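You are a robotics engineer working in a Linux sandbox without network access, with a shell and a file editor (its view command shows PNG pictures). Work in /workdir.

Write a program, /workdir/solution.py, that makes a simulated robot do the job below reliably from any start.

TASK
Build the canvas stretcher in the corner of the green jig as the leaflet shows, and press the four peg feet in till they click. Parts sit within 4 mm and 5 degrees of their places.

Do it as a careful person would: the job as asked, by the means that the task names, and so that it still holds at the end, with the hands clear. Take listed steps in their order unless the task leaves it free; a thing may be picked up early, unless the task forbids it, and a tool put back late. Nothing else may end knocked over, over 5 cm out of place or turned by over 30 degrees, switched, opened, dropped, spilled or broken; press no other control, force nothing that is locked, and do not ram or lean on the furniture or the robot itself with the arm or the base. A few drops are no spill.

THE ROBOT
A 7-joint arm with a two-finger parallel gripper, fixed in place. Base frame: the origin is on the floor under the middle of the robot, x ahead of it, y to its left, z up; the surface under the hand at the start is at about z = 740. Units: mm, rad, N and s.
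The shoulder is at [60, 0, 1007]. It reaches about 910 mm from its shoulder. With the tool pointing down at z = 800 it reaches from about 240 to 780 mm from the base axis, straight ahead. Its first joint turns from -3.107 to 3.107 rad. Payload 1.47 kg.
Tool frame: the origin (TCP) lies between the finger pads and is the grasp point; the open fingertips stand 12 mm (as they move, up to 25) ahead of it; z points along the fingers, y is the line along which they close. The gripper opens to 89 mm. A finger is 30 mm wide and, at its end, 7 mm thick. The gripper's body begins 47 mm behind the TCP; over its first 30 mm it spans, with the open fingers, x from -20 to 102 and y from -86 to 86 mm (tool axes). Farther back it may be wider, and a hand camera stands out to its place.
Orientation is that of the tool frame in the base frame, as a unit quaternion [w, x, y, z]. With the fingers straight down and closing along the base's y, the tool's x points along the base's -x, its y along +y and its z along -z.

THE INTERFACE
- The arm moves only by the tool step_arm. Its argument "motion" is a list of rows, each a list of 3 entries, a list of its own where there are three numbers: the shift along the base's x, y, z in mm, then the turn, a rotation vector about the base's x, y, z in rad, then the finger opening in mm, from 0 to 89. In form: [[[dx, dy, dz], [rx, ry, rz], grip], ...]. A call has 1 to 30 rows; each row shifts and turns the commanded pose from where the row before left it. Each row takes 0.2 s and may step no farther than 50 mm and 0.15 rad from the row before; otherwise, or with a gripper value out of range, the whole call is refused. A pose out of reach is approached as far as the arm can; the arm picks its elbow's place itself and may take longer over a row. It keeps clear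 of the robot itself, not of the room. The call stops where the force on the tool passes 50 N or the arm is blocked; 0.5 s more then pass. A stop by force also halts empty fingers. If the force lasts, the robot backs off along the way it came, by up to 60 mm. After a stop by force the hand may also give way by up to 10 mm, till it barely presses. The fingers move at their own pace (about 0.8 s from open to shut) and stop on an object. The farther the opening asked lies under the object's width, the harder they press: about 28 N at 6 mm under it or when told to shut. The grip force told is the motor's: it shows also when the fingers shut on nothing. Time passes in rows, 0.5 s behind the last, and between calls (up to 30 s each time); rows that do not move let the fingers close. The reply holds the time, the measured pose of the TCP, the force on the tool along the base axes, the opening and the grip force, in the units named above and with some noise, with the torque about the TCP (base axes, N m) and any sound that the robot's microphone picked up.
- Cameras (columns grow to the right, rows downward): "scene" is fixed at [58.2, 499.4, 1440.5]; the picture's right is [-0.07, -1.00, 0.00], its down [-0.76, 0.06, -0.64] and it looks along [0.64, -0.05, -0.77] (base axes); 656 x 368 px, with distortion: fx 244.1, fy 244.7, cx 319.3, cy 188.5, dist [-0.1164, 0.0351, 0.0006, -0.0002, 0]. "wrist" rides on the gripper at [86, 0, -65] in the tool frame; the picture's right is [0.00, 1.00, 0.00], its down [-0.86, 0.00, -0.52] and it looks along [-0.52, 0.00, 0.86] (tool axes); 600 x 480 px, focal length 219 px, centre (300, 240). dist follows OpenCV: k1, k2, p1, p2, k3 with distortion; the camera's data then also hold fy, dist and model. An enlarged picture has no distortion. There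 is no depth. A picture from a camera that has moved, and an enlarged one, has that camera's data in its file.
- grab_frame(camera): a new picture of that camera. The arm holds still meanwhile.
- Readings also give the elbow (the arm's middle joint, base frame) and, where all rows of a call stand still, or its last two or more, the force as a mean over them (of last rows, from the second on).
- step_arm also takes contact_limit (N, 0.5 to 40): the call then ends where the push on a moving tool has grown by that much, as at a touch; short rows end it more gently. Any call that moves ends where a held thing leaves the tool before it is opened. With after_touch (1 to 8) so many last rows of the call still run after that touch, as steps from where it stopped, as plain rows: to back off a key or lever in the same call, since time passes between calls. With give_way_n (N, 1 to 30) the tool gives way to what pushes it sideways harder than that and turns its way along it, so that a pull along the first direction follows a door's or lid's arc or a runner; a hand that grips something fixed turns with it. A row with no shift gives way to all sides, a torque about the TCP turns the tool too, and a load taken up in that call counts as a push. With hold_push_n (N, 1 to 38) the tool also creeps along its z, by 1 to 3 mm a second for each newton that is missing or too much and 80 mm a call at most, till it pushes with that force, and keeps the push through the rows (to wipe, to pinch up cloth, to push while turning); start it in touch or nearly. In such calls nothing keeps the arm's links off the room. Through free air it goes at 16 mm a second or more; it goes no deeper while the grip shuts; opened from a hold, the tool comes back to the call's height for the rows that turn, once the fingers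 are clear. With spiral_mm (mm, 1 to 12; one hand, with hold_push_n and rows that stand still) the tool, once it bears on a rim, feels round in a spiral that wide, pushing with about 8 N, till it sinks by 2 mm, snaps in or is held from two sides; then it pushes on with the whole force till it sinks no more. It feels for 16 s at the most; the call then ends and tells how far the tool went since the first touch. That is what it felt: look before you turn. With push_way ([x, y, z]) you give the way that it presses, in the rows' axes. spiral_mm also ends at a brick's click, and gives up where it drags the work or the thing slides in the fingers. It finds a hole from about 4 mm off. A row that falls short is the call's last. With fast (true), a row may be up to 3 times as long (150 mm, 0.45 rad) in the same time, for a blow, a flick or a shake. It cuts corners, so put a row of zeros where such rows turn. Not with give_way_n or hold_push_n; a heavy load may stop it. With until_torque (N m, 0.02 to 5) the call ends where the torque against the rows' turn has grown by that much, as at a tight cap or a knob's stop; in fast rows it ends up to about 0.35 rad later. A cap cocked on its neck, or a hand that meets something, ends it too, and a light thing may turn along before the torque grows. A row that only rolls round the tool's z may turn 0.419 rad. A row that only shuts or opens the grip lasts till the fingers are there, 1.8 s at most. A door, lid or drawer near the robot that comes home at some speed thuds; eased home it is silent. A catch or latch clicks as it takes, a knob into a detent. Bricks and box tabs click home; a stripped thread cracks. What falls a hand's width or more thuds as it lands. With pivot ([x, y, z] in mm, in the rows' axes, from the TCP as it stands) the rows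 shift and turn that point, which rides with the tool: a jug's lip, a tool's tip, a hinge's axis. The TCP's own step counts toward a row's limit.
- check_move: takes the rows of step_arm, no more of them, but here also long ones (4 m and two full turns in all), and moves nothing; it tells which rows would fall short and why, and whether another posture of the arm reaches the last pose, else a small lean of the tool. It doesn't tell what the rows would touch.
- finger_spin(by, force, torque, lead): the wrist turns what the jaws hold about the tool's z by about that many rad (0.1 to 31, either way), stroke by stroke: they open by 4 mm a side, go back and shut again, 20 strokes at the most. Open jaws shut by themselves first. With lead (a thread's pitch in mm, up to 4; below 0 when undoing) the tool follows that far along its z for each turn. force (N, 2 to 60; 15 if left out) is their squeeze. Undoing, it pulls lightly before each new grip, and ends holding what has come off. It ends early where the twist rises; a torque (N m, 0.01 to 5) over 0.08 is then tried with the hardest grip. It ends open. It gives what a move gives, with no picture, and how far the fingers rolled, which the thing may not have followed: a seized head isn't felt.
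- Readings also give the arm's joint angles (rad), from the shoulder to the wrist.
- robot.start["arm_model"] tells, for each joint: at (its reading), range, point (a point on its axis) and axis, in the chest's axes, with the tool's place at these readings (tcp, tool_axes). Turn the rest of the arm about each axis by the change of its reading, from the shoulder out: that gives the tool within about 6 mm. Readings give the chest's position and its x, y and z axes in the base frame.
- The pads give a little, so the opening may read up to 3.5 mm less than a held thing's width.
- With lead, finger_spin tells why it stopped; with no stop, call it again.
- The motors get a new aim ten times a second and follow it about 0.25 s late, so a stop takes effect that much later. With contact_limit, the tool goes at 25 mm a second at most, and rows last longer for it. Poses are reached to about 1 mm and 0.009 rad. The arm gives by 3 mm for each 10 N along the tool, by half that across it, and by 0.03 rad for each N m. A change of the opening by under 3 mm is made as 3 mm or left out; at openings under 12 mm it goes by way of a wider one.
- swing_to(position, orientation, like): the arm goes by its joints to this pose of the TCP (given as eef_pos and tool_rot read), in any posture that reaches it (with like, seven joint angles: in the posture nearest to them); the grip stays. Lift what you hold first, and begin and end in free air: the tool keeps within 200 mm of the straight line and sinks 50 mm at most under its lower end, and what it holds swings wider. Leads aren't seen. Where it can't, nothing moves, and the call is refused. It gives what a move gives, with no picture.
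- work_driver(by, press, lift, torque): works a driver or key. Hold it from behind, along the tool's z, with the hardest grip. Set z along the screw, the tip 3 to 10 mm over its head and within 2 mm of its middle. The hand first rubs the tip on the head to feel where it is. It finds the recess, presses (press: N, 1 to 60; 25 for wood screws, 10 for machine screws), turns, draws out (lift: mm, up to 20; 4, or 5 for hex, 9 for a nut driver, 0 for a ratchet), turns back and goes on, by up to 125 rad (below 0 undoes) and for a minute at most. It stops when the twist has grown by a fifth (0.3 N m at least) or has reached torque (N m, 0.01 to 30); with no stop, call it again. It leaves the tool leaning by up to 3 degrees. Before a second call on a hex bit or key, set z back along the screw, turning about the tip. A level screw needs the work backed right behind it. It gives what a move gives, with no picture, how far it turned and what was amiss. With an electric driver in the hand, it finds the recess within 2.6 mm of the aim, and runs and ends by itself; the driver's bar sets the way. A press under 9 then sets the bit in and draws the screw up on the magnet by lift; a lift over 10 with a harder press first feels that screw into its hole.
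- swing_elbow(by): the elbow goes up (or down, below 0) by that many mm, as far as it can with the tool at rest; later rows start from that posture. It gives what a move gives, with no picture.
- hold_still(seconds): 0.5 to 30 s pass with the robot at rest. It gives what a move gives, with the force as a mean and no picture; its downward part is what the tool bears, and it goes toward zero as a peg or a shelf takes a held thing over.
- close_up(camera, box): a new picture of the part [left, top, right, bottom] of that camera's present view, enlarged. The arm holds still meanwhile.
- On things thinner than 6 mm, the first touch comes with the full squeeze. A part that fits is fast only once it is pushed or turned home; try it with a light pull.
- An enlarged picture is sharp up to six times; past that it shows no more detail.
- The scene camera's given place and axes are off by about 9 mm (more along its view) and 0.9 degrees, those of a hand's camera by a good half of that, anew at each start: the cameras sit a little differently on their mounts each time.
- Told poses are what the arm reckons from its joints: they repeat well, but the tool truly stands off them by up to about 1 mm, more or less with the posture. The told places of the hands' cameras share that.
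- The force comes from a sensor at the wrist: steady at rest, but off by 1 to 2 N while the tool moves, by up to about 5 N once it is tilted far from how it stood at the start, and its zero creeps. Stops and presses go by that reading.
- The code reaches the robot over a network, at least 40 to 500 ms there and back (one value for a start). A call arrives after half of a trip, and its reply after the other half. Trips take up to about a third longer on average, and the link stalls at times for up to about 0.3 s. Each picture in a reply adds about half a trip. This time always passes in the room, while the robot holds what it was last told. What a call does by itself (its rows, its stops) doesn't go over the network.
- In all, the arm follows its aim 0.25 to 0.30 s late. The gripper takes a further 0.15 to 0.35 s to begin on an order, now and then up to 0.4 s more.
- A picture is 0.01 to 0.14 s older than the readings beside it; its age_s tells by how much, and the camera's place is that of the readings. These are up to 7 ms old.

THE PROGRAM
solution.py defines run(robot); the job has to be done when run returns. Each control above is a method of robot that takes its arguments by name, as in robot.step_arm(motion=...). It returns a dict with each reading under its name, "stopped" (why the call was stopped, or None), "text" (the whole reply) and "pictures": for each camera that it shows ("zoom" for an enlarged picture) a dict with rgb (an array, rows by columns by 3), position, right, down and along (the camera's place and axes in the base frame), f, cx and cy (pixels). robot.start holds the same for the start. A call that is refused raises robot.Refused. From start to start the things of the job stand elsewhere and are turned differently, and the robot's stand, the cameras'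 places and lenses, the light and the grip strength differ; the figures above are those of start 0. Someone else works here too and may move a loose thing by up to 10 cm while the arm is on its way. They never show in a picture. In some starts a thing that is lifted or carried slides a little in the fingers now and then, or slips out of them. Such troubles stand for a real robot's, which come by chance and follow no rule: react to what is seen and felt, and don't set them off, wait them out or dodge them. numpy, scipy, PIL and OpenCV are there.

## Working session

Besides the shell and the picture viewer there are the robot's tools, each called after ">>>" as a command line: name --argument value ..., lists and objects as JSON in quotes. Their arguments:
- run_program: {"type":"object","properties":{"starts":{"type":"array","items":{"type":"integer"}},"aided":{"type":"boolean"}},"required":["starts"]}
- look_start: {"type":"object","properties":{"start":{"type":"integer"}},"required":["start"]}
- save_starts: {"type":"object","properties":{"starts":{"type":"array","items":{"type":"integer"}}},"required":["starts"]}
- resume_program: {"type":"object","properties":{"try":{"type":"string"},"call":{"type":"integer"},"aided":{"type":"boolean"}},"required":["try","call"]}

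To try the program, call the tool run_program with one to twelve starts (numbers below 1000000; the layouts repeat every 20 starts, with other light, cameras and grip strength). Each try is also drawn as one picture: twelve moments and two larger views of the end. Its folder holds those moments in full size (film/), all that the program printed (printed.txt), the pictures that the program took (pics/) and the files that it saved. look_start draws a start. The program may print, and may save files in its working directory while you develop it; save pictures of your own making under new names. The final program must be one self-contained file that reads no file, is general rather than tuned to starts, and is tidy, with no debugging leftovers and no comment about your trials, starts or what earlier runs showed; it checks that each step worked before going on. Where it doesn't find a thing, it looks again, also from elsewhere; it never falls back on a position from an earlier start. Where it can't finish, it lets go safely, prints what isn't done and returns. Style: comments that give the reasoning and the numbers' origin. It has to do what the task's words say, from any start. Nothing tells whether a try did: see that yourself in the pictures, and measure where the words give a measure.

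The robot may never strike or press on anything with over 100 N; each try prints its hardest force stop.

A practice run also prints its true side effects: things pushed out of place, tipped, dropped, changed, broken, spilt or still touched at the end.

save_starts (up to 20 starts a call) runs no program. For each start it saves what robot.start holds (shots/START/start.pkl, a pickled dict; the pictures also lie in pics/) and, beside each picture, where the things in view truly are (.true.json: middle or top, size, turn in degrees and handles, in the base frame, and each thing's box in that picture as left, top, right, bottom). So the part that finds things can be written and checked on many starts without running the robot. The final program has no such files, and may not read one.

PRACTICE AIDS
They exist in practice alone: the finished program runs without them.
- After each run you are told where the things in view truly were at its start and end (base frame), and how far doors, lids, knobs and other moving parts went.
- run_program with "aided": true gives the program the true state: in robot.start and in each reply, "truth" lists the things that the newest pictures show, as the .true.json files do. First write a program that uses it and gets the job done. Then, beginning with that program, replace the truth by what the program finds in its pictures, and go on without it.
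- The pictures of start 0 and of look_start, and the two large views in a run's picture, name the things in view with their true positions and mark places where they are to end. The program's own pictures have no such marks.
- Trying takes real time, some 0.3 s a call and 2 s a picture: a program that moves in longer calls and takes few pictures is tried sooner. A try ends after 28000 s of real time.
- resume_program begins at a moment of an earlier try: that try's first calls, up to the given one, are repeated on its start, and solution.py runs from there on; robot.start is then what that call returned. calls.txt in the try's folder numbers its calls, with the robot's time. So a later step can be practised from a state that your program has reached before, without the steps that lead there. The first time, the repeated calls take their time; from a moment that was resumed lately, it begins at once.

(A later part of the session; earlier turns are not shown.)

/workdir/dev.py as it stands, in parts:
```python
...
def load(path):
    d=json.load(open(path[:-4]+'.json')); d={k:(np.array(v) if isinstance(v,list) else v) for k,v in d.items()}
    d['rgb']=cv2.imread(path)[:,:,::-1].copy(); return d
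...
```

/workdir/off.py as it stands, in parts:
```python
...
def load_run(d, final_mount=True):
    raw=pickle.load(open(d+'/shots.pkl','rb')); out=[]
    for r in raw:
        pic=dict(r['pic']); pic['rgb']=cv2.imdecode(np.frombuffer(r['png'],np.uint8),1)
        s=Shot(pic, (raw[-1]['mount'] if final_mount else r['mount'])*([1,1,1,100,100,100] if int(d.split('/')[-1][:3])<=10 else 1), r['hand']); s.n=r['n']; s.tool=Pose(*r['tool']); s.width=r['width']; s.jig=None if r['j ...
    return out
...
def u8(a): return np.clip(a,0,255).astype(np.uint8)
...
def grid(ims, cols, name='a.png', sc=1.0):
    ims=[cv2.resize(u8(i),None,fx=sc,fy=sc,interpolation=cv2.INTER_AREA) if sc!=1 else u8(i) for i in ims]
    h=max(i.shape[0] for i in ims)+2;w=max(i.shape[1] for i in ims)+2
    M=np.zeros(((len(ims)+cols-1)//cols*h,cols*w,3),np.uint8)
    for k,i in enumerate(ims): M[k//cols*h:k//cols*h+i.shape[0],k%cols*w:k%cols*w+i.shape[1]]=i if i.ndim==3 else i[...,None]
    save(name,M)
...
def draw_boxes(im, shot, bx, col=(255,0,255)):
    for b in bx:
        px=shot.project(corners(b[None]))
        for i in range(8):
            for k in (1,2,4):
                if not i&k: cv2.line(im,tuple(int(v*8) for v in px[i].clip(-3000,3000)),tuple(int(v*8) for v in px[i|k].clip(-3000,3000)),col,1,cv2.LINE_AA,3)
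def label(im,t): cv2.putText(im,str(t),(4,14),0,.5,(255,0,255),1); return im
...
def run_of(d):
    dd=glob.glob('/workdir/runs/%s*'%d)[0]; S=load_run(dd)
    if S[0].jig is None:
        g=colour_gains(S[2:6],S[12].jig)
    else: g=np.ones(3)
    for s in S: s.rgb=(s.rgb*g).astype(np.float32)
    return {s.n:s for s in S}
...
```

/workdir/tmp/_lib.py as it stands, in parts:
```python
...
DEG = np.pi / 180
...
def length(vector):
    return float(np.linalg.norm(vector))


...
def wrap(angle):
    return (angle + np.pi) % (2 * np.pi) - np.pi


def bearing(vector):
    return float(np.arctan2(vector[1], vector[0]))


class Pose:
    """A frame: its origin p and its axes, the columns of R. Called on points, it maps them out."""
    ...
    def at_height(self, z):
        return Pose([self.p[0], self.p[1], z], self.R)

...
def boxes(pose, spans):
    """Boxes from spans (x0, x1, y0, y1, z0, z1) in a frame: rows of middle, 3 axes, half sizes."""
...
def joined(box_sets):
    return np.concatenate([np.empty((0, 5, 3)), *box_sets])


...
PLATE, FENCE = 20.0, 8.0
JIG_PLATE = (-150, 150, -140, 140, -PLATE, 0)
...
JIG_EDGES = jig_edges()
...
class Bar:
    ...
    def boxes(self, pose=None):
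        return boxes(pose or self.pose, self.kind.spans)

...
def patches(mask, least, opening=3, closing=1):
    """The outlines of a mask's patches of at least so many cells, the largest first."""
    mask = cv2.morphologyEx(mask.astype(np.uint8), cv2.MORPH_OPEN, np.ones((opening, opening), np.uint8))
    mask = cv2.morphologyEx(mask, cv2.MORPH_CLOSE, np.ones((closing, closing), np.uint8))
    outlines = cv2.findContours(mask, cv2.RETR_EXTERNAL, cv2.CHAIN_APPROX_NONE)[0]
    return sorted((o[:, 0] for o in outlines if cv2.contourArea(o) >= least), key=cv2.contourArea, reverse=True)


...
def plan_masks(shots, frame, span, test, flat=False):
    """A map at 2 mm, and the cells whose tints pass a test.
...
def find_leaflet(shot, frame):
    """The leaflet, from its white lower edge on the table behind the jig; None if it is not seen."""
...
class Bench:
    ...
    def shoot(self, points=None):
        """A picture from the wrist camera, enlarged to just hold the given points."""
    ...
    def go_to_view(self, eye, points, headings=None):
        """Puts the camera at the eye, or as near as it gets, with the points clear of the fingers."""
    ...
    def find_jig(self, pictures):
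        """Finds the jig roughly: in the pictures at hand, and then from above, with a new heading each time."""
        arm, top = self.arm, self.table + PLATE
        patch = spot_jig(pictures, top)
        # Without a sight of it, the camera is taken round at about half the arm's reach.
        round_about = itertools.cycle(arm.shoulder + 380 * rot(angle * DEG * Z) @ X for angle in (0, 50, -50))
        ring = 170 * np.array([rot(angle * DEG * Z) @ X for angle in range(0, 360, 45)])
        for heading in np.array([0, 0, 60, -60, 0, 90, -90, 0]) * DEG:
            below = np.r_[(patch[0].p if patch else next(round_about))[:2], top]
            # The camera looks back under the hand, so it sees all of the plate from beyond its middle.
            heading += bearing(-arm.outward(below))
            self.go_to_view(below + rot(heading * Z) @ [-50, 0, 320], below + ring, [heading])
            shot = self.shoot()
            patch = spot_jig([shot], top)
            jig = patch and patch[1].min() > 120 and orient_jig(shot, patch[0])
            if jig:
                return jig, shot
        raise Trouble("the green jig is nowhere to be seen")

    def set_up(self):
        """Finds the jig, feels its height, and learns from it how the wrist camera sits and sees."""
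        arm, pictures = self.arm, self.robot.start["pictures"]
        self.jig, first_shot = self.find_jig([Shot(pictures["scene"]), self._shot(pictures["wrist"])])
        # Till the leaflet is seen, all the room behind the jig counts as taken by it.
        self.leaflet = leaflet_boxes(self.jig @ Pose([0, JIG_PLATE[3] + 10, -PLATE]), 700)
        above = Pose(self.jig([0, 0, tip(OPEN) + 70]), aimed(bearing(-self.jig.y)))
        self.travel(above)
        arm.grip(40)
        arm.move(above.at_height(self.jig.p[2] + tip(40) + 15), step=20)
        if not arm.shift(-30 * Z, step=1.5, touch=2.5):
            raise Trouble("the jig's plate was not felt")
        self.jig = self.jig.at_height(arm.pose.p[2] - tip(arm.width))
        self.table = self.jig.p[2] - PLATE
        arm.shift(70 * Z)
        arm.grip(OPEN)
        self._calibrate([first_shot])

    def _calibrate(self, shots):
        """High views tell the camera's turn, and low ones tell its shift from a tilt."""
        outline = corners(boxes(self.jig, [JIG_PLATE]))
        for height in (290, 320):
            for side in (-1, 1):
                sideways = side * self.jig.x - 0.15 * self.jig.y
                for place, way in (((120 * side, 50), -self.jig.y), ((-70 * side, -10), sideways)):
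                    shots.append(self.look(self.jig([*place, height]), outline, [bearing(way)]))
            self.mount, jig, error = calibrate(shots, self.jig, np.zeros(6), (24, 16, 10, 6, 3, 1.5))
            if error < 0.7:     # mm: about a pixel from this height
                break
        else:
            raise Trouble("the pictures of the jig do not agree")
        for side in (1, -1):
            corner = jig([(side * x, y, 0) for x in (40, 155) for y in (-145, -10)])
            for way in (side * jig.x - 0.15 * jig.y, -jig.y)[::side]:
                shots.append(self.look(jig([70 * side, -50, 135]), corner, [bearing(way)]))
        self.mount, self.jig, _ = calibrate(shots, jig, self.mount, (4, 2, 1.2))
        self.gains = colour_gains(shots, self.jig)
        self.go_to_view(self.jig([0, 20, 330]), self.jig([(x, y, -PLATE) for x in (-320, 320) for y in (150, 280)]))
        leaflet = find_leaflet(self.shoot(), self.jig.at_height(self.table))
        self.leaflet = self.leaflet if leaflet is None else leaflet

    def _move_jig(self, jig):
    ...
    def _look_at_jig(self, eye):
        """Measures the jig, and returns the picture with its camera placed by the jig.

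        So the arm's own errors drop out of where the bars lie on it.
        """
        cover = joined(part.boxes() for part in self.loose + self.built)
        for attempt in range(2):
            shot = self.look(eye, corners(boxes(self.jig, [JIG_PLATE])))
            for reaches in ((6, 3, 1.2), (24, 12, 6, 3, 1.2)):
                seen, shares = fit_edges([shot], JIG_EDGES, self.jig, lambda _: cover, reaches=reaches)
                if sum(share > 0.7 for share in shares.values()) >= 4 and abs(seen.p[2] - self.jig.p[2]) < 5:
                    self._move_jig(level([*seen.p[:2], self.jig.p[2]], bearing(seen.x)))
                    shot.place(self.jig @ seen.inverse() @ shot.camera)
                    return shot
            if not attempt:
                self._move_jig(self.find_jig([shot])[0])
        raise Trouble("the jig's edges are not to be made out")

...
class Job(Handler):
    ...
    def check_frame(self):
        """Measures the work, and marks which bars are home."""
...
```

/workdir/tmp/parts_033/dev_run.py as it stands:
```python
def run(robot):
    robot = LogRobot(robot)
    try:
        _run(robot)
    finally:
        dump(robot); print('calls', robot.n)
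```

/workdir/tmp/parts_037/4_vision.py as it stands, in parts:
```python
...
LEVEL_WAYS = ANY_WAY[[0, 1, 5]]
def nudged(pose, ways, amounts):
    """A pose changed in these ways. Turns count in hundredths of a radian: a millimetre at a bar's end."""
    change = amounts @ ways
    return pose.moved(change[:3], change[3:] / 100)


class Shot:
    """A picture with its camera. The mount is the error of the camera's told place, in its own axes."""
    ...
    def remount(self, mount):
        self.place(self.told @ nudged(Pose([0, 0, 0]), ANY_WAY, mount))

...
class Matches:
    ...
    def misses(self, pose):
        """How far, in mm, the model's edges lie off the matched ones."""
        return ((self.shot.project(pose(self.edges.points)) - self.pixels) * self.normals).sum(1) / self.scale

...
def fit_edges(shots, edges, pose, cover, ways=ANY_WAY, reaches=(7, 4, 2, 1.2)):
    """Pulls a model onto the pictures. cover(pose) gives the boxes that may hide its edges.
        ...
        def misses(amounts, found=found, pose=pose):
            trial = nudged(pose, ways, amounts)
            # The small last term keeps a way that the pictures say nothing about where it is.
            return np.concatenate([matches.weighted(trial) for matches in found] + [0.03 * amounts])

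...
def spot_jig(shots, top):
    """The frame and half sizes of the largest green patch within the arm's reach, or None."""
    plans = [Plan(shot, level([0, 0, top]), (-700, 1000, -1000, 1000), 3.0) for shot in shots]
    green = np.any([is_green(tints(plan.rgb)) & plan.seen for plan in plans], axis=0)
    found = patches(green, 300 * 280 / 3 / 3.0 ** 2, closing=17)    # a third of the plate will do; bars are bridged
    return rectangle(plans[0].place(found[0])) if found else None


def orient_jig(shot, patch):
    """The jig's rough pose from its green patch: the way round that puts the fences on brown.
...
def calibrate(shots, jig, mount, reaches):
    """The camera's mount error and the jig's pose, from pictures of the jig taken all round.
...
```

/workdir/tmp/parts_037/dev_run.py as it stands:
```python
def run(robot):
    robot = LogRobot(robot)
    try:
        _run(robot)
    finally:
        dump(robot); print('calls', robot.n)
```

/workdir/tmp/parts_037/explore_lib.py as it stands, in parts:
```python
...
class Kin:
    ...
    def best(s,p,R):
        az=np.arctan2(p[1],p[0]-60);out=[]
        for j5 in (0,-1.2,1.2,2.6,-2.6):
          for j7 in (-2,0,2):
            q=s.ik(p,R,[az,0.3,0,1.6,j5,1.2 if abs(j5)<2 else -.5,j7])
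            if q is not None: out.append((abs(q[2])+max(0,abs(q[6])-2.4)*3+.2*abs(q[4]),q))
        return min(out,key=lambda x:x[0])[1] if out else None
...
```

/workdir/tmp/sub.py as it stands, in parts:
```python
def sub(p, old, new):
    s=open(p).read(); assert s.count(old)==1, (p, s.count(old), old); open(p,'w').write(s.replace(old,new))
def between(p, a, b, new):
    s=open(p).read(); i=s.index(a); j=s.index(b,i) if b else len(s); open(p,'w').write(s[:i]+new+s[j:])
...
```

```bash
cd /workdir && grep -n -B4 "## set_up" runs/042_start55/log.txt | cut -c1-120; grep -n "def is_white" -A6 parts/*.py; grep -n "def plan_masks" -A14 parts/*.py; cat > tmp/lf2.py <<'E'
from off import *
import re
ims=[]
for d in ['042_start55','033_start55','027_start35']:
    log=open('/workdir/runs/%s/log.txt'%d).read(); n=int(re.findall(r'(\d+) grab_frame[^\n]*\n## set_up',log)[0])
    S=run_of(d); s=S[n]; fr=s.jig.at_height(s.jig.p[2]-20)
    plan,mask=plan_masks([s],fr,(-480,480,140,420),is_white)
    print(d,find_leaflet(s,fr) is not None)
    ims+= [s.rgb, np.vstack([plan.rgb, np.dstack([mask*255.]*3)])]
grid(ims,2,sc=0.8)
E
./py tmp/lf2.py
```

```text
32-37 48s step_arm n1 d[  0.    0.1 -19.8] w0.00 g89  -> [295.7, 533.0, 831.8] F [0.1, -0.3, 0.1] w 88.8 q [1.182,0.524,
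33-38 close_up {'camera': 'wrist', 'box': [184, 0, 505, 257]}
34-40 52s step_arm n9 d[128.2 -70.5 159.3] w1.15 g89  -> [422.8, 462.4, 990.4] F [-1.0, 0.1, -0.5] w 88.8 q [1.086,0.108
35-41 grab_frame {'camera': 'wrist'}
36:## set_up [445.8 460.8 760.5] -45.36 mount [ 4.7  2.6  3.  -0.2 -0.2  1.5] 
parts/4_y_fixtures.py:39:def is_white(tint):
parts/4_y_fixtures.py-40-    return (tint[..., 1] > -0.1) & (tint[..., 0] + tint[..., 1] > -0.3) & (tint[..., 2] > np.log(90))
parts/4_y_fixtures.py-41-
parts/4_y_fixtures.py-42-
parts/4_y_fixtures.py-43-def is_cloth(tint):
parts/4_y_fixtures.py-44-    return (tint[..., 0] > 0.52) | (tint[..., 1] < -0.52)       # red or yellow
parts/4_y_fixtures.py-45-
parts/4_y_fixtures.py:5:def plan_masks(shots, frame, span, test, flat=False):
parts/4_y_fixtures.py-6-    """A map at 2 mm, and the cells whose tints pass a test.
parts/4_y_fixtures.py-7-
parts/4_y_fixtures.py-8-    A thing with some height is drawn out to another side in each picture, so all have to agree on it.
parts/4_y_fixtures.py-9-    """
parts/4_y_fixtures.py-10-    plans = [Plan(shot, frame, span, 2.0) for shot in shots]
parts/4_y_fixtures.py-11-    passed, seen = np.array([test(tints(plan.rgb)) for plan in plans]), np.array([plan.seen for plan in plans])
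parts/4_y_fixtures.py-12-    return plans[0], (passed & seen).any(0) & (flat | (passed | ~seen).all(0))
parts/4_y_fixtures.py-13-
parts/4_y_fixtures.py-14-
parts/4_y_fixtures.py-15-def find_slab(shots, frame, span, height, test):
parts/4_y_fixtures.py-16-    """The box of a board or of the rack, or no box. Gaps are bridged: a hole's, and a board's bars."""
parts/4_y_fixtures.py-17-    flat = height <= BOARD
parts/4_y_fixtures.py-18-    plan, mask = plan_masks(shots, frame.moved(height * Z), span, test, flat)
parts/4_y_fixtures.py-19-    found = patches(mask, 2500 / plan.cell ** 2, opening=3 if flat else 5, closing=25 if flat else 5)
042_start55 False
033_start55 False
027_start35 True
```

View /workdir/tmp/a.png

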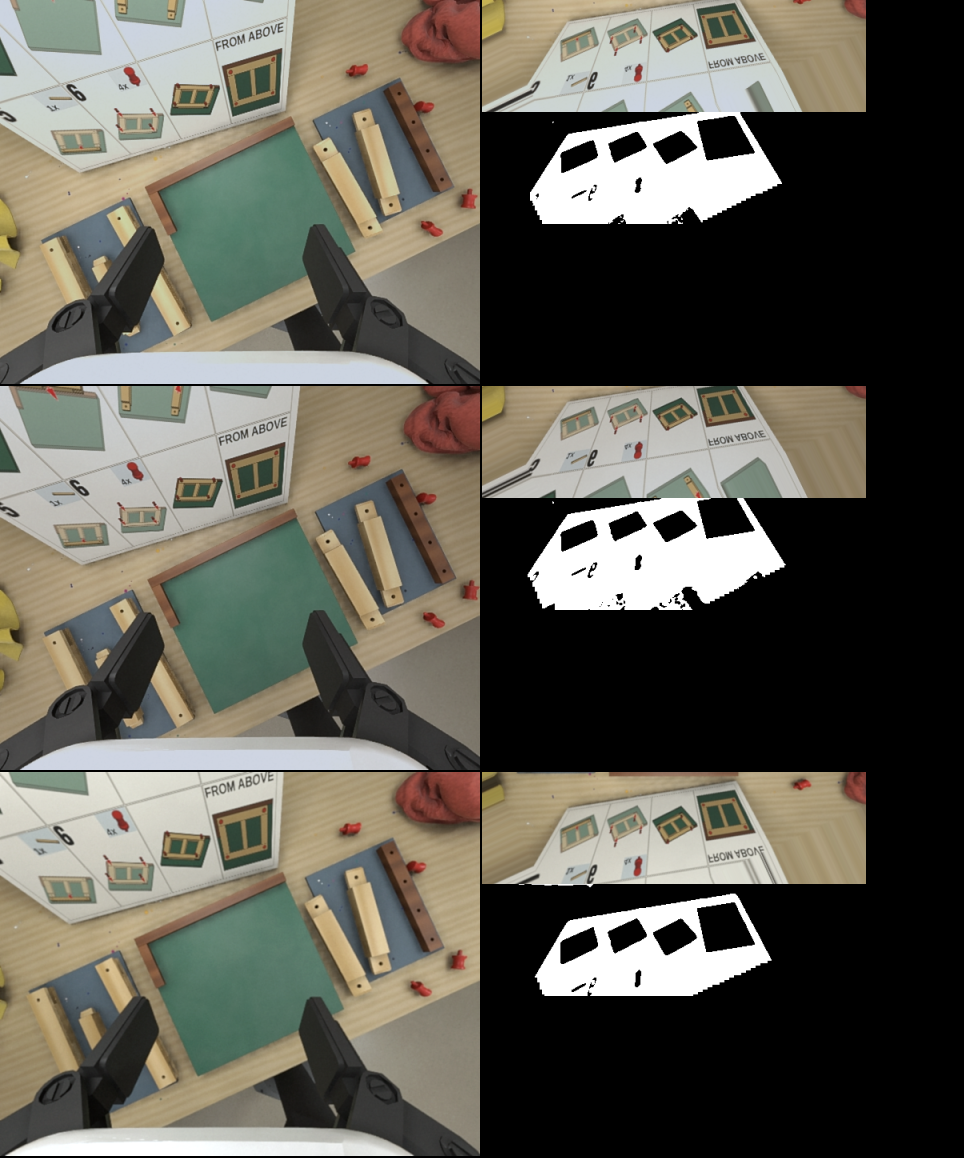

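```bash
cd /workdir && for d in runs/02[4-7]* runs/03[0-7]* runs/04*; do a=$(grep -m1 "## set_up" $d/log.txt | cut -c10-); c=$(grep -m1 "## check_frame" $d/log.txt | sed 's/.*jig//'); [ -n "$a" ] && echo "${d:5} $a |$c"; done | awk '{print}' | python3 -c "
import sys,re,numpy as np
for l in sys.stdin:
    n=[float(x) for x in re.findall(r'-?\d+\.\d*',l)]
    d=np.hypot(n[0]-n[10],n[1]-n[11]) if len(n)>11 else -1
    if d>2.5 or d<0: print(l.strip(),'%.1f'%d)
"; sed -n '/def fit_edges/,$p' parts/4_vision.py
```

```text
033_start55  [456.1 471.  760.5] -45.30 mount [ 4.8  2.8  3.  -0.1 -0.2  1.4]  | [420.8 436. ] -45.26 49.7
042_start55  [445.8 460.8 760.5] -45.36 mount [ 4.7  2.6  3.  -0.2 -0.2  1.5]  | [420.4 436.3] -45.34 35.3
def fit_edges(shots, edges, pose, cover, ways=ANY_WAY, reaches=(7, 4, 2, 1.2)):
    """Pulls a model onto the pictures. cover(pose) gives the boxes that may hide its edges.

    The reaches, in mm, narrow from pass to pass. Returns the pose, and for each group of edges in view
    the share of it that was found: within 0.8 mm and a pixel of the model, and above the grain.
    """
    for reach in reaches:
        found = [Matches(shot, edges, pose, reach, cover(pose)) for shot in shots]

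        def misses(amounts, found=found, pose=pose):
            trial = nudged(pose, ways, amounts)
            # The small last term keeps a way that the pictures say nothing about where it is.
            return np.concatenate([matches.weighted(trial) for matches in found] + [0.03 * amounts])

        best = least_squares(misses, np.zeros(len(ways)), loss="cauchy", f_scale=reach / 4, max_nfev=8, xtol=1e-3)
        pose = nudged(pose, ways, best.x)
    groups = np.concatenate([matches.edges.group for matches in found])
    good = np.concatenate([(np.abs(m.misses(pose)) < 0.8 + 0.9 / m.scale) & (m.contrast > 0.045) for m in found])
    return pose, {g: float(good[groups == g].mean()) for g in np.unique(groups) if (groups == g).sum() >= 4}


def spot_jig(shots, top):
    """The frame and half sizes of the largest green patch within the arm's reach, or None."""
    plans = [Plan(shot, level([0, 0, top]), (-700, 1000, -1000, 1000), 3.0) for shot in shots]
    green = np.any([is_green(tints(plan.rgb)) & plan.seen for plan in plans], axis=0)
    found = patches(green, 300 * 280 / 3 / 3.0 ** 2, closing=17)    # a third of the plate will do; bars are bridged
    return rectangle(plans[0].place(found[0])) if found else None


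def orient_jig(shot, patch):
    """The jig's rough pose from its green patch: the way round that puts the fences on brown.

    Returns None unless the picture shows all four sides, where they may be.
    """
    fences = np.array([(x, 131.5, FENCE) for x in range(-140, 141, 20)]
                      + [(-141.5, y, FENCE) for y in range(50, 121, 10)])       # along their middle lines
    # The fence hides 17 mm of the plate's far side, so the patch lies 8.5 mm off the middle.
    trials = [patch @ level([0, 0, 0], quarter * np.pi / 2) @ level([0, 8.5, 0]) for quarter in range(4)]
    if min(shot.sees(pose(fences)).mean() for pose in trials) < 0.75:
        return None
    tint = tints(shot.rgb)
    return max(trials, key=lambda pose: np.median(shot.sample(shot.project(pose(fences))[None], tint)[..., 0]))


def colour_gains(shots, jig):
    """Gains that give the jig's plate a set colour, and with it all other things, whatever the light."""
    points = jig([(x, y, 0) for x in range(-120, 121, 20) for y in range(-120, 101, 20)])
    colours = [shot.sample(shot.project(points)[None])[0][shot.sees(points)] for shot in shots]
    return JIG_COLOUR / np.median(np.concatenate(colours), axis=0)


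def calibrate(shots, jig, mount, reaches):
    """The camera's mount error and the jig's pose, from pictures of the jig taken all round.

    An error of the mount goes with the hand while the jig stays, which tells the two apart.
    """
    for reach in reaches:
        for shot in shots:
            shot.remount(mount)
        found = [Matches(shot, JIG_EDGES, jig, reach, joined([])) for shot in shots]

        def misses(values, found=found, jig=jig):
            for shot in shots:
                shot.remount(values[:6])
            trial = nudged(jig, LEVEL_WAYS, values[6:])
            return np.concatenate([matches.weighted(trial) for matches in found] + [0.02 * values])

        best = least_squares(misses, np.r_[mount, 0, 0, 0], loss="soft_l1", f_scale=reach / 6, max_nfev=10).x
        error = float(np.median(np.abs(misses(best))))
        mount, jig = best[:6], nudged(jig, LEVEL_WAYS, best[6:])
    return mount, jig, error
```

```bash
cd /workdir && cat > tmp/lf3.py <<'E'
from off import *
S=load_run(glob.glob('/workdir/runs/042_start55')[0], final_mount=False)
ims=[]
for s in S[:14]:
    print(s.n, None if s.jig is None else (s.jig.p.round(1), round(bearing(s.jig.x)/DEG,1)))
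    im=u8(s.rgb).copy()
    if s.jig is not None: draw_boxes(im,s,boxes(s.jig,[JIG_PLATE]))
    ims.append(label(im,s.n))
grid(ims[:9],3,sc=0.7)
E
./py tmp/lf3.py; sed -n '/^class Matches/,/^def fit_edges/p' parts/4_vision.py
```

```text
3 None
5 None
8 None
18 (array([446.6, 471. , 760.5]), -44.3)
20 (array([446.6, 471. , 760.5]), -44.3)
22 (array([446.6, 471. , 760.5]), -44.3)
24 (array([446.6, 471. , 760.5]), -44.3)
27 (array([446.6, 471. , 760.5]), -44.3)
31 (array([446.6, 471. , 760.5]), -44.3)
34 (array([446.6, 471. , 760.5]), -44.3)
38 (array([446.6, 471. , 760.5]), -44.3)
41 (array([445.8, 460.8, 760.5]), -45.4)
44 (array([445.8, 460.8, 760.5]), -45.4)
47 (array([445.8, 460.8, 760.5]), -45.4)
class Matches:
    """For each visible point of a model's edges, the picture's edge nearest across it."""

    def __init__(self, shot, edges, pose, reach, cover):
        points = pose(edges.points)
        visible = shot.sees(points, border=5) & ~blocked(shot.eye, points, cover, -0.3)
        self.shot, self.edges, points = shot, edges.only(visible), points[visible]
        self.pixels = shot.project(points)
        along = unit(shot.project(points + self.edges.along @ pose.R.T) - self.pixels)
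        self.normals = along[:, ::-1] * [1, -1]
        outward = shot.project(points + self.edges.out @ pose.R.T) - self.pixels
        self.normals *= np.sign((self.normals * outward).sum(1))[:, None]
        self.scale = shot.scale(points)
        self.contrast = np.zeros(len(points))
        if len(points):
            self._search(along, reach)

    def _search(self, along, reach):
        # The reach covers 12 samples either way, half a pixel apart at the least.
        stride = np.maximum(reach * self.scale / 12, 0.5)[:, None]
        steps = np.arange(-18, 19)
        line = self.pixels[:, None] + (steps * stride)[..., None] * self.normals[:, None]
        colours = sum(self.shot.sample(line + shift * along[:, None]) for shift in (-1.2, 0, 1.2)) / 3
        signal = (colours * self.edges.colour[:, None]).sum(2)
        sigma = max(1.0, 1.0 / np.median(stride))
        fall = -gaussian_filter1d(signal, sigma, axis=1, order=1) * sigma * 2.5
        fall /= gaussian_filter1d(colours.max(2), 3 * sigma, axis=1) + 25
        # Of several edges the nearer is preferred, and a strong one does not win by strength alone.
        peak = (fall >= np.roll(fall, 1, 1)) & (fall > np.roll(fall, -1, 1)) & (np.abs(steps) <= 14)
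        best = np.argmax(peak * np.sqrt(np.clip(fall, 0, 0.3)) * np.exp(-(steps / 14.0) ** 2), axis=1).clip(1, 35)
        before, at, after = (fall[np.arange(len(fall)), best + k] for k in (-1, 0, 1))
        offset = steps[best] + np.clip(0.5 * (before - after) / np.minimum(before - 2 * at + after, -1e-9), -1, 1)
        self.pixels = self.pixels + offset[:, None] * stride * self.normals
        self.contrast = at * peak.any(1)

    def misses(self, pose):
        """How far, in mm, the model's edges lie off the matched ones."""
        return ((self.shot.project(pose(self.edges.points)) - self.pixels) * self.normals).sum(1) / self.scale

    def weighted(self, pose):
        # Grain and the table's stripes give contrasts of about 0.03; real edges have 0.06 and more.
        return self.misses(pose) * np.clip((self.contrast - 0.03) / 0.08, 0, 1)


def fit_edges(shots, edges, pose, cover, ways=ANY_WAY, reaches=(7, 4, 2, 1.2)):
```

View /workdir/tmp/a.png

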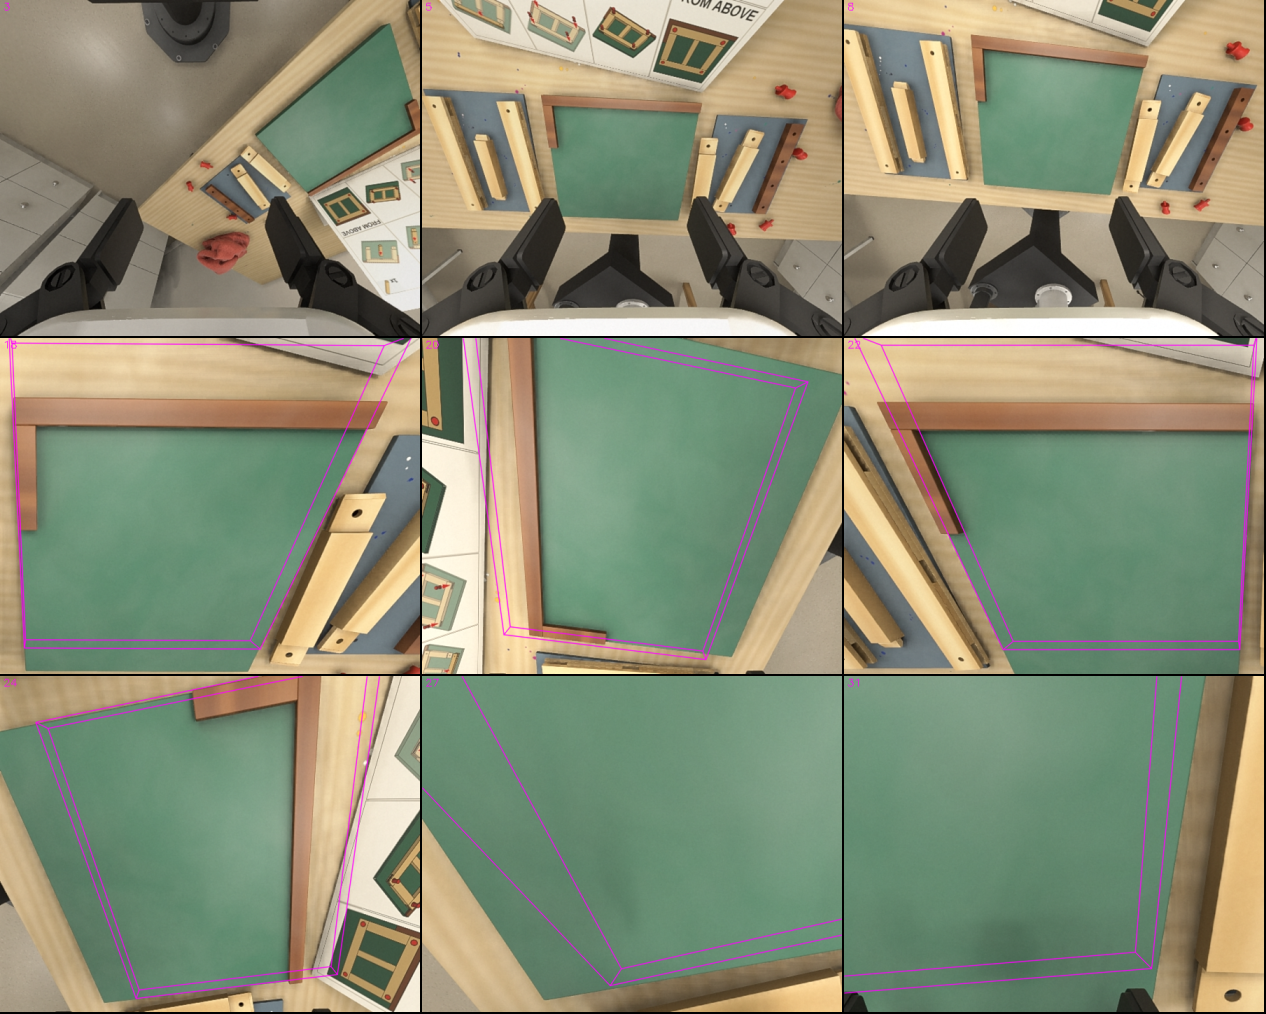

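```bash
cd /workdir && python3 - <<'E'
import sys; sys.path.insert(0,'/workdir/tmp')
from sub import *
sub(V,'''def spot_jig(shots, top):
    """The frame and half sizes of the largest green patch within the arm's reach, or None."""''','''def spot_jig(shots, top, bridged=True):
    """The frame and half sizes of the largest green patch within the arm's reach, or None.

    Bridging 50 mm joins what bars or fingers cut apart, but may also take in the green drawings on the leaflet.
    """''')
sub(V,'''300 * 280 / 3 / 3.0 ** 2, closing=17)    # a third of the plate will do; bars are bridged''','''300 * 280 / 3 / 3.0 ** 2, closing=17 if bridged else 3)    # a third of the plate will do''')
sub(V,'''def colour_gains(''','''def fit_jig(shots, jig, cover, reaches):
    """The jig pulled onto the pictures; None unless four of its five edges are found, which pins it both ways."""
    seen, shares = fit_edges(shots, JIG_EDGES, jig, lambda _: cover, reaches=reaches)
    return seen if sum(share > 0.7 for share in shares.values()) >= 4 else None


def colour_gains(''')
sub(V,'''        error = float(np.median(np.abs(misses(best))))
        mount, jig = best[:6], nudged(jig, LEVEL_WAYS, best[6:])
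    return mount, jig, error''','''        mount, jig = best[:6], nudged(jig, LEVEL_WAYS, best[6:])
    for shot in shots:
        shot.remount(mount)
    return mount, jig''')
sub(B,'''            patch = spot_jig([shot], top)
            jig = patch and patch[1].min() > 120 and orient_jig(shot, patch[0])
            if jig:
                return jig, shot
''','''            for bridged in (False, True):
                patch = spot_jig([shot], top, bridged)
                jig = patch and patch[1].min() > 120 and orient_jig(shot, patch[0])
                if jig and fit_jig([shot], jig, joined([]), (24, 12, 6, 3, 1.2)):
                    return jig, shot
''')
sub(B,'''            self.mount, jig, error = calibrate(shots, self.jig, np.zeros(6), (24, 16, 10, 6, 3, 1.5))
            if error < 0.7:     # mm: about a pixel from this height
''','''            self.mount, jig = calibrate(shots, self.jig, np.zeros(6), (24, 16, 10, 6, 3, 1.5))
            if fit_jig(shots, jig, joined([]), (1.5,)):
''')
sub(B,"self.mount, self.jig, _ = calibrate","self.mount, self.jig = calibrate")
sub(B,'''        self.go_to_view(self.jig([0, 20, 330]), self.jig([(x, y, -PLATE) for x in (-320, 320) for y in (150, 280)]))
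        leaflet = find_leaflet(self.shoot(), self.jig.at_height(self.table))
        self.leaflet = self.leaflet if leaflet is None else leaflet
''','''
    def _place_leaflet(self):
        behind = self.jig([(x, y, -PLATE) for x in (-320, 320) for y in (150, 280)])
        for eye in ((0, 20, 330), (-70, -10, 370), (70, -10, 370)):
            self.go_to_view(self.jig(eye), behind)
            leaflet = find_leaflet(self.shoot(), self.jig.at_height(self.table))
            if leaflet is not None:
                self.leaflet = leaflet
                return
''')
sub(B,'''        self._calibrate([first_shot])
''','''        self._calibrate([first_shot])
        self._place_leaflet()
''')
sub(B,'''                seen, shares = fit_edges([shot], JIG_EDGES, self.jig, lambda _: cover, reaches=reaches)
                if sum(share > 0.7 for share in shares.values()) >= 4 and abs(seen.p[2] - self.jig.p[2]) < 5:
''','''                seen = fit_jig([shot], self.jig, cover, reaches)
                if seen and abs(seen.p[2] - self.jig.p[2]) < 5:
''')
E
./build.sh parts/dev_log.py parts/dev_run.py; sed -n '/^class Shot/,/^class Plan/p' parts/4_vision.py | head -70
cat > tmp/fj2.py <<'E'
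from off import *
import re,time
for d in sorted(sum([glob.glob('/workdir/runs/%s*'%r) for r in sys.argv[1:]],[])):
    log=open(d+'/log.txt').read()
    m=re.search(r'## check_frame.*jig \[ *([-\d.]+) +([-\d.]+) *\] ([-\d.]+)',log)
    if '## set_up' not in log or not m: continue
    true=np.array([float(x) for x in m.groups()])
    raw=pickle.load(open(d+'/shots.pkl','rb'))[:16]
    S=[]
    for r in raw:
        pic=dict(r['pic']); pic['rgb']=cv2.imdecode(np.frombuffer(r['png'],np.uint8),1)
        s=Shot(pic,np.zeros(6),r['hand']); s.jig=None if r['jig'] is None else Pose(*r['jig']); S.append(s)
    k=[j for j,s in enumerate(S) if s.jig is not None][0]; shot=S[k-1]; out=''
    for bridged in (False,True):
        patch=spot_jig([shot],760,bridged); jig=patch and patch[1].min()>120 and orient_jig(shot,patch[0])
        if jig:
            seen,sh=fit_edges([shot],JIG_EDGES,jig,lambda _:joined([]),reaches=(24,12,6,3,1.2))
            out+=' | d%.0f a%.0f %s'%(length(jig.p[:2]-true[:2]),wrap(bearing(jig.x)-true[2]*DEG)/DEG,' '.join('%.0f'%(100*v) for v in sh.values()))
        else: out+=' | none'
    shots=S[k-1:k+4]
    mount,jig=calibrate(shots,S[k].jig,np.zeros(6),(24,16,10,6,3,1.5))
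    seen,sh=fit_edges(shots,JIG_EDGES,jig,lambda _:joined([]),reaches=(1.5,))
    print(os.path.basename(d),out,'| cal d%.0f'%length(jig.p[:2]-true[:2]),' '.join('%.0f'%(100*v) for v in sh.values()),flush=True)
E
timeout 560 ./py tmp/fj2.py 024 026 027 030 032 033 035 036 037 041 042 043
```

```text
class Shot:
    """A picture with its camera. The mount is the error of the camera's told place, in its own axes."""

    def __init__(self, picture, mount=np.zeros(6), hand=None, gains=np.ones(3)):
        self.rgb = (picture["rgb"] * gains).astype(np.float32)
        self.told = Pose(picture["position"], np.column_stack([picture[k] for k in ("right", "down", "along")]))
        self.focal = np.array([picture["f"], picture.get("fy", picture["f"])])
        self.centre = np.array([picture["cx"], picture["cy"]]) - 0.5    # pixels count from their middles
        self.radial = picture["dist"][:2] if "dist" in picture else None
        self.hand = joined([]) if hand is None else hand
        self.remount(mount)

    def remount(self, mount):
        self.place(self.told @ nudged(Pose([0, 0, 0]), ANY_WAY, mount))

    def place(self, camera):
        self.camera, self.eye = camera, camera.p

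    def project(self, points):
        local = self.camera.local(points)
        flat = local[..., :2] / np.maximum(local[..., 2:], 1.0)
        if self.radial is not None:
            square = np.minimum((flat ** 2).sum(-1, keepdims=True), 3.0)
            flat = flat * (1 + self.radial[0] * square + self.radial[1] * square ** 2)
        return flat * self.focal + self.centre

    def scale(self, points):
        """Pixels to the millimetre at these points."""
        return self.focal[0] / np.maximum(self.camera.local(points)[..., 2], 1.0)

    def rays(self, pixels):
        flat = (np.asarray(pixels, float) - self.centre) / self.focal
        return unit(np.concatenate([flat, np.ones_like(flat[..., :1])], -1)) @ self.camera.R.T

    def sample(self, pixels, image=None):
        """The picture, or a map of its size, at a grid of pixels."""
        image, pixels = self.rgb if image is None else image, np.clip(pixels, -9, 9999).astype(np.float32)
        return cv2.remap(image, pixels, None, cv2.INTER_LINEAR, borderMode=cv2.BORDER_REPLICATE)

    def sees(self, points, border=3, grow=3.0):
        """Which points lie in the picture and not behind the hand."""
        pixels = self.project(points)
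        within = ((pixels > border) & (pixels < np.array(self.rgb.shape[1::-1]) - 1 - border)).all(-1)
        return within & ~blocked(self.eye, points, self.hand, grow)


class Plan:
024_start21  | d10 a0 100 100 100 100 100 | d10 a0 100 100 100 100 100 | cal d0 100 100 100 100 100
024_start22  | none | none | cal d0 100 100 100 100 100
024_start23  | d3 a-0 100 100 100 100 100 | d3 a-0 100 100 100 100 100 | cal d0 100 100 100 100 100
024_start24  | d7 a1 100 100 100 100 100 | d7 a1 100 100 100 100 100 | cal d0 100 100 100 100 78
026_start25  | d4 a0 100 100 100 100 100 | d4 a0 100 100 100 100 100 | cal d0 100 100 100 100 100
026_start26  | d4 a0 100 100 100 53 | d4 a0 100 100 100 53 | cal d0 100 100 100 100 48
026_start27  | none | none | cal d0 100 100 100 100 100
026_start28  | d3 a0 100 100 100 100 100 | d3 a0 100 100 100 100 100 | cal d0 100 100 100 100 86
026_start29  | d9 a-0 100 100 100 100 100 | d9 a-0 100 100 100 100 100 | cal d0 100 100 100 100 100
026_start30  | d7 a0 100 100 100 100 100 | d7 a0 100 100 100 100 100 | cal d0 100 100 100 100 100
027_start31  | d3 a-0 100 100 100 100 100 | d3 a-0 100 100 100 100 100 | cal d0 100 100 100 100 100
027_start32  | d4 a-1 100 100 100 100 | d4 a-1 100 100 100 100 | cal d0 100 100 100 100 100
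027_start33  | none | none | cal d0 100 100 100 100 100
027_start34  | none | none | cal d0 100 100 100 100 100
027_start35  | none | none | cal d0 100 100 100 100 100
027_start36  | none | none | cal d0 100 100 100 100 100
030_start37  | d5 a-1 100 100 100 100 100 | d5 a-1 100 100 100 100 100 | cal d0 100 100 100 100 98
030_start38  | d4 a0 100 100 100 100 100 | d4 a0 100 100 100 100 100 | cal d0 100 100 100 100 100
030_start39  | d7 a0 100 100 100 100 100 | d7 a0 100 100 100 100 100 | cal d0 100 100 100 100 84
030_start40  | d2 a0 100 100 100 100 100 | d2 a0 100 100 100 100 100 | cal d0 100 100 100 100 100
030_start41  | d4 a0 100 100 100 100 100 | d4 a0 100 100 100 100 100 | cal d1 100 100 88 100 74
030_start56  | none | none | cal d0 100 100 100 100 100
032_start42  | d3 a-0 100 100 100 100 100 | d3 a-0 100 100 100 100 100 | cal d0 100 100 100 100 100
032_start43  | none | none | cal d0 100 100 100 100 100
032_start44  | d1 a0 100 100 100 100 100 | d1 a0 100 100 100 100 100 | cal d0 100 100 100 100 79
032_start45  | none | none | cal d0 100 100 100 100 100
032_start46  | none | none | cal d0 100 100 100 100 82
032_start47  | d12 a0 100 100 100 100 100 | d12 a0 100 100 100 100 100 | cal d0 100 100 100 100 100
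033_start48  | d5 a0 100 100 100 100 81 | d5 a0 100 100 100 100 81 | cal d0 100 100 100 100 76
033_start49  | d7 a-0 100 100 100 100 | d7 a-0 100 100 100 100 | cal d0 100 100 100 100 100
033_start50  | none | none | cal d15 63 13 33 3 30
033_start51  | d7 a-0 100 100 100 100 100 | d7 a-0 100 100 100 100 100 | cal d0 100 100 100 100 100
033_start52  | d5 a0 100 100 100 100 100 | d5 a0 100 100 100 100 100 | cal d0 100 100 100 100 100
033_start53  | none | none | cal d0 100 100 100 100 100
033_start54  | d2 a-0 100 100 100 100 100 | d2 a-0 100 100 100 100 100 | cal d0 100 100 100 100 100
033_start55  | d6 a0 100 100 100 100 100 | d61 a0 0 81 71 24 50 | cal d50 0 84 74 16 50
033_start57  | d3 a0 100 100 100 100 100 | d3 a0 100 100 100 100 100 | cal d0 100 100 100 100 100
033_start58  | none | none | cal d0 100 100 100 100 100
033_start59  | none | none | cal d0 100 100 100 100 81
033_start60  | d2 a0 100 100 100 100 | d2 a0 100 100 100 100 | cal d0 100 100 100 100 100
035_start50  | d5 a0 100 100 100 100 100 | d5 a0 100 100 100 100 100 | cal d0 100 100 100 100 100
036_start53  | d3 a-0 100 100 100 100 100 | d3 a-0 100 100 100 100 100 | cal d0 100 100 100 100 100
037_start58  | d6 a1 100 100 100 100 100 | d6 a1 100 100 100 100 100 | cal d0 100 100 100 100 100
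041_start51  | d8 a-0 100 100 100 100 100 | d8 a-0 100 100 100 100 100 | cal d0 100 100 100 100 100
042_start55  | d6 a1 100 100 100 100 100 | d43 a1 9 98 85 95 62 | cal d37 1 89 81 12 65
043_start42  | d3 a0 100 100 100 100 100 | d3 a0 100 100 100 100 100 | cal d0 100 100 100 100 100
```

```bash
cd /workdir && python3 - <<'E'
import sys; sys.path.insert(0,'/workdir/tmp')
from sub import *
between(V,"def fit_jig(","def colour_gains(",'''def fit_jig(shots, jig, cover, reaches):
    """The jig pulled onto the pictures, or None unless four of its five edges are found.

    The near edge has to bear it out too, as the leaflet's lower edge can pass for the far one.
    """
    seen, shares = fit_edges(shots, JIG_EDGES, jig, lambda _: cover, reaches=reaches)
    return seen if sum(share > 0.7 for share in shares.values()) >= 4 and shares.get(0, 1) > 0.4 else None


''')
sub(V,'''    found = patches(green, 300 * 280 / 3 / 3.0 ** 2, closing=17 if bridged else 3)    # a third of the plate will do''','''    found = patches(green, 300 * 280 / 3 / 3.0 ** 2, closing=17 if bridged else 3)      # a third of the plate will do''')
E
./build.sh parts/dev_log.py parts/dev_run.py; awk 'length>120' parts/[1-9]_*.py; rm -rf tmp/parts_044; cp -r parts tmp/parts_044; df -h . | tail -1
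```

```text
/dev/vda        252G  6.4G   75G   8% /
```

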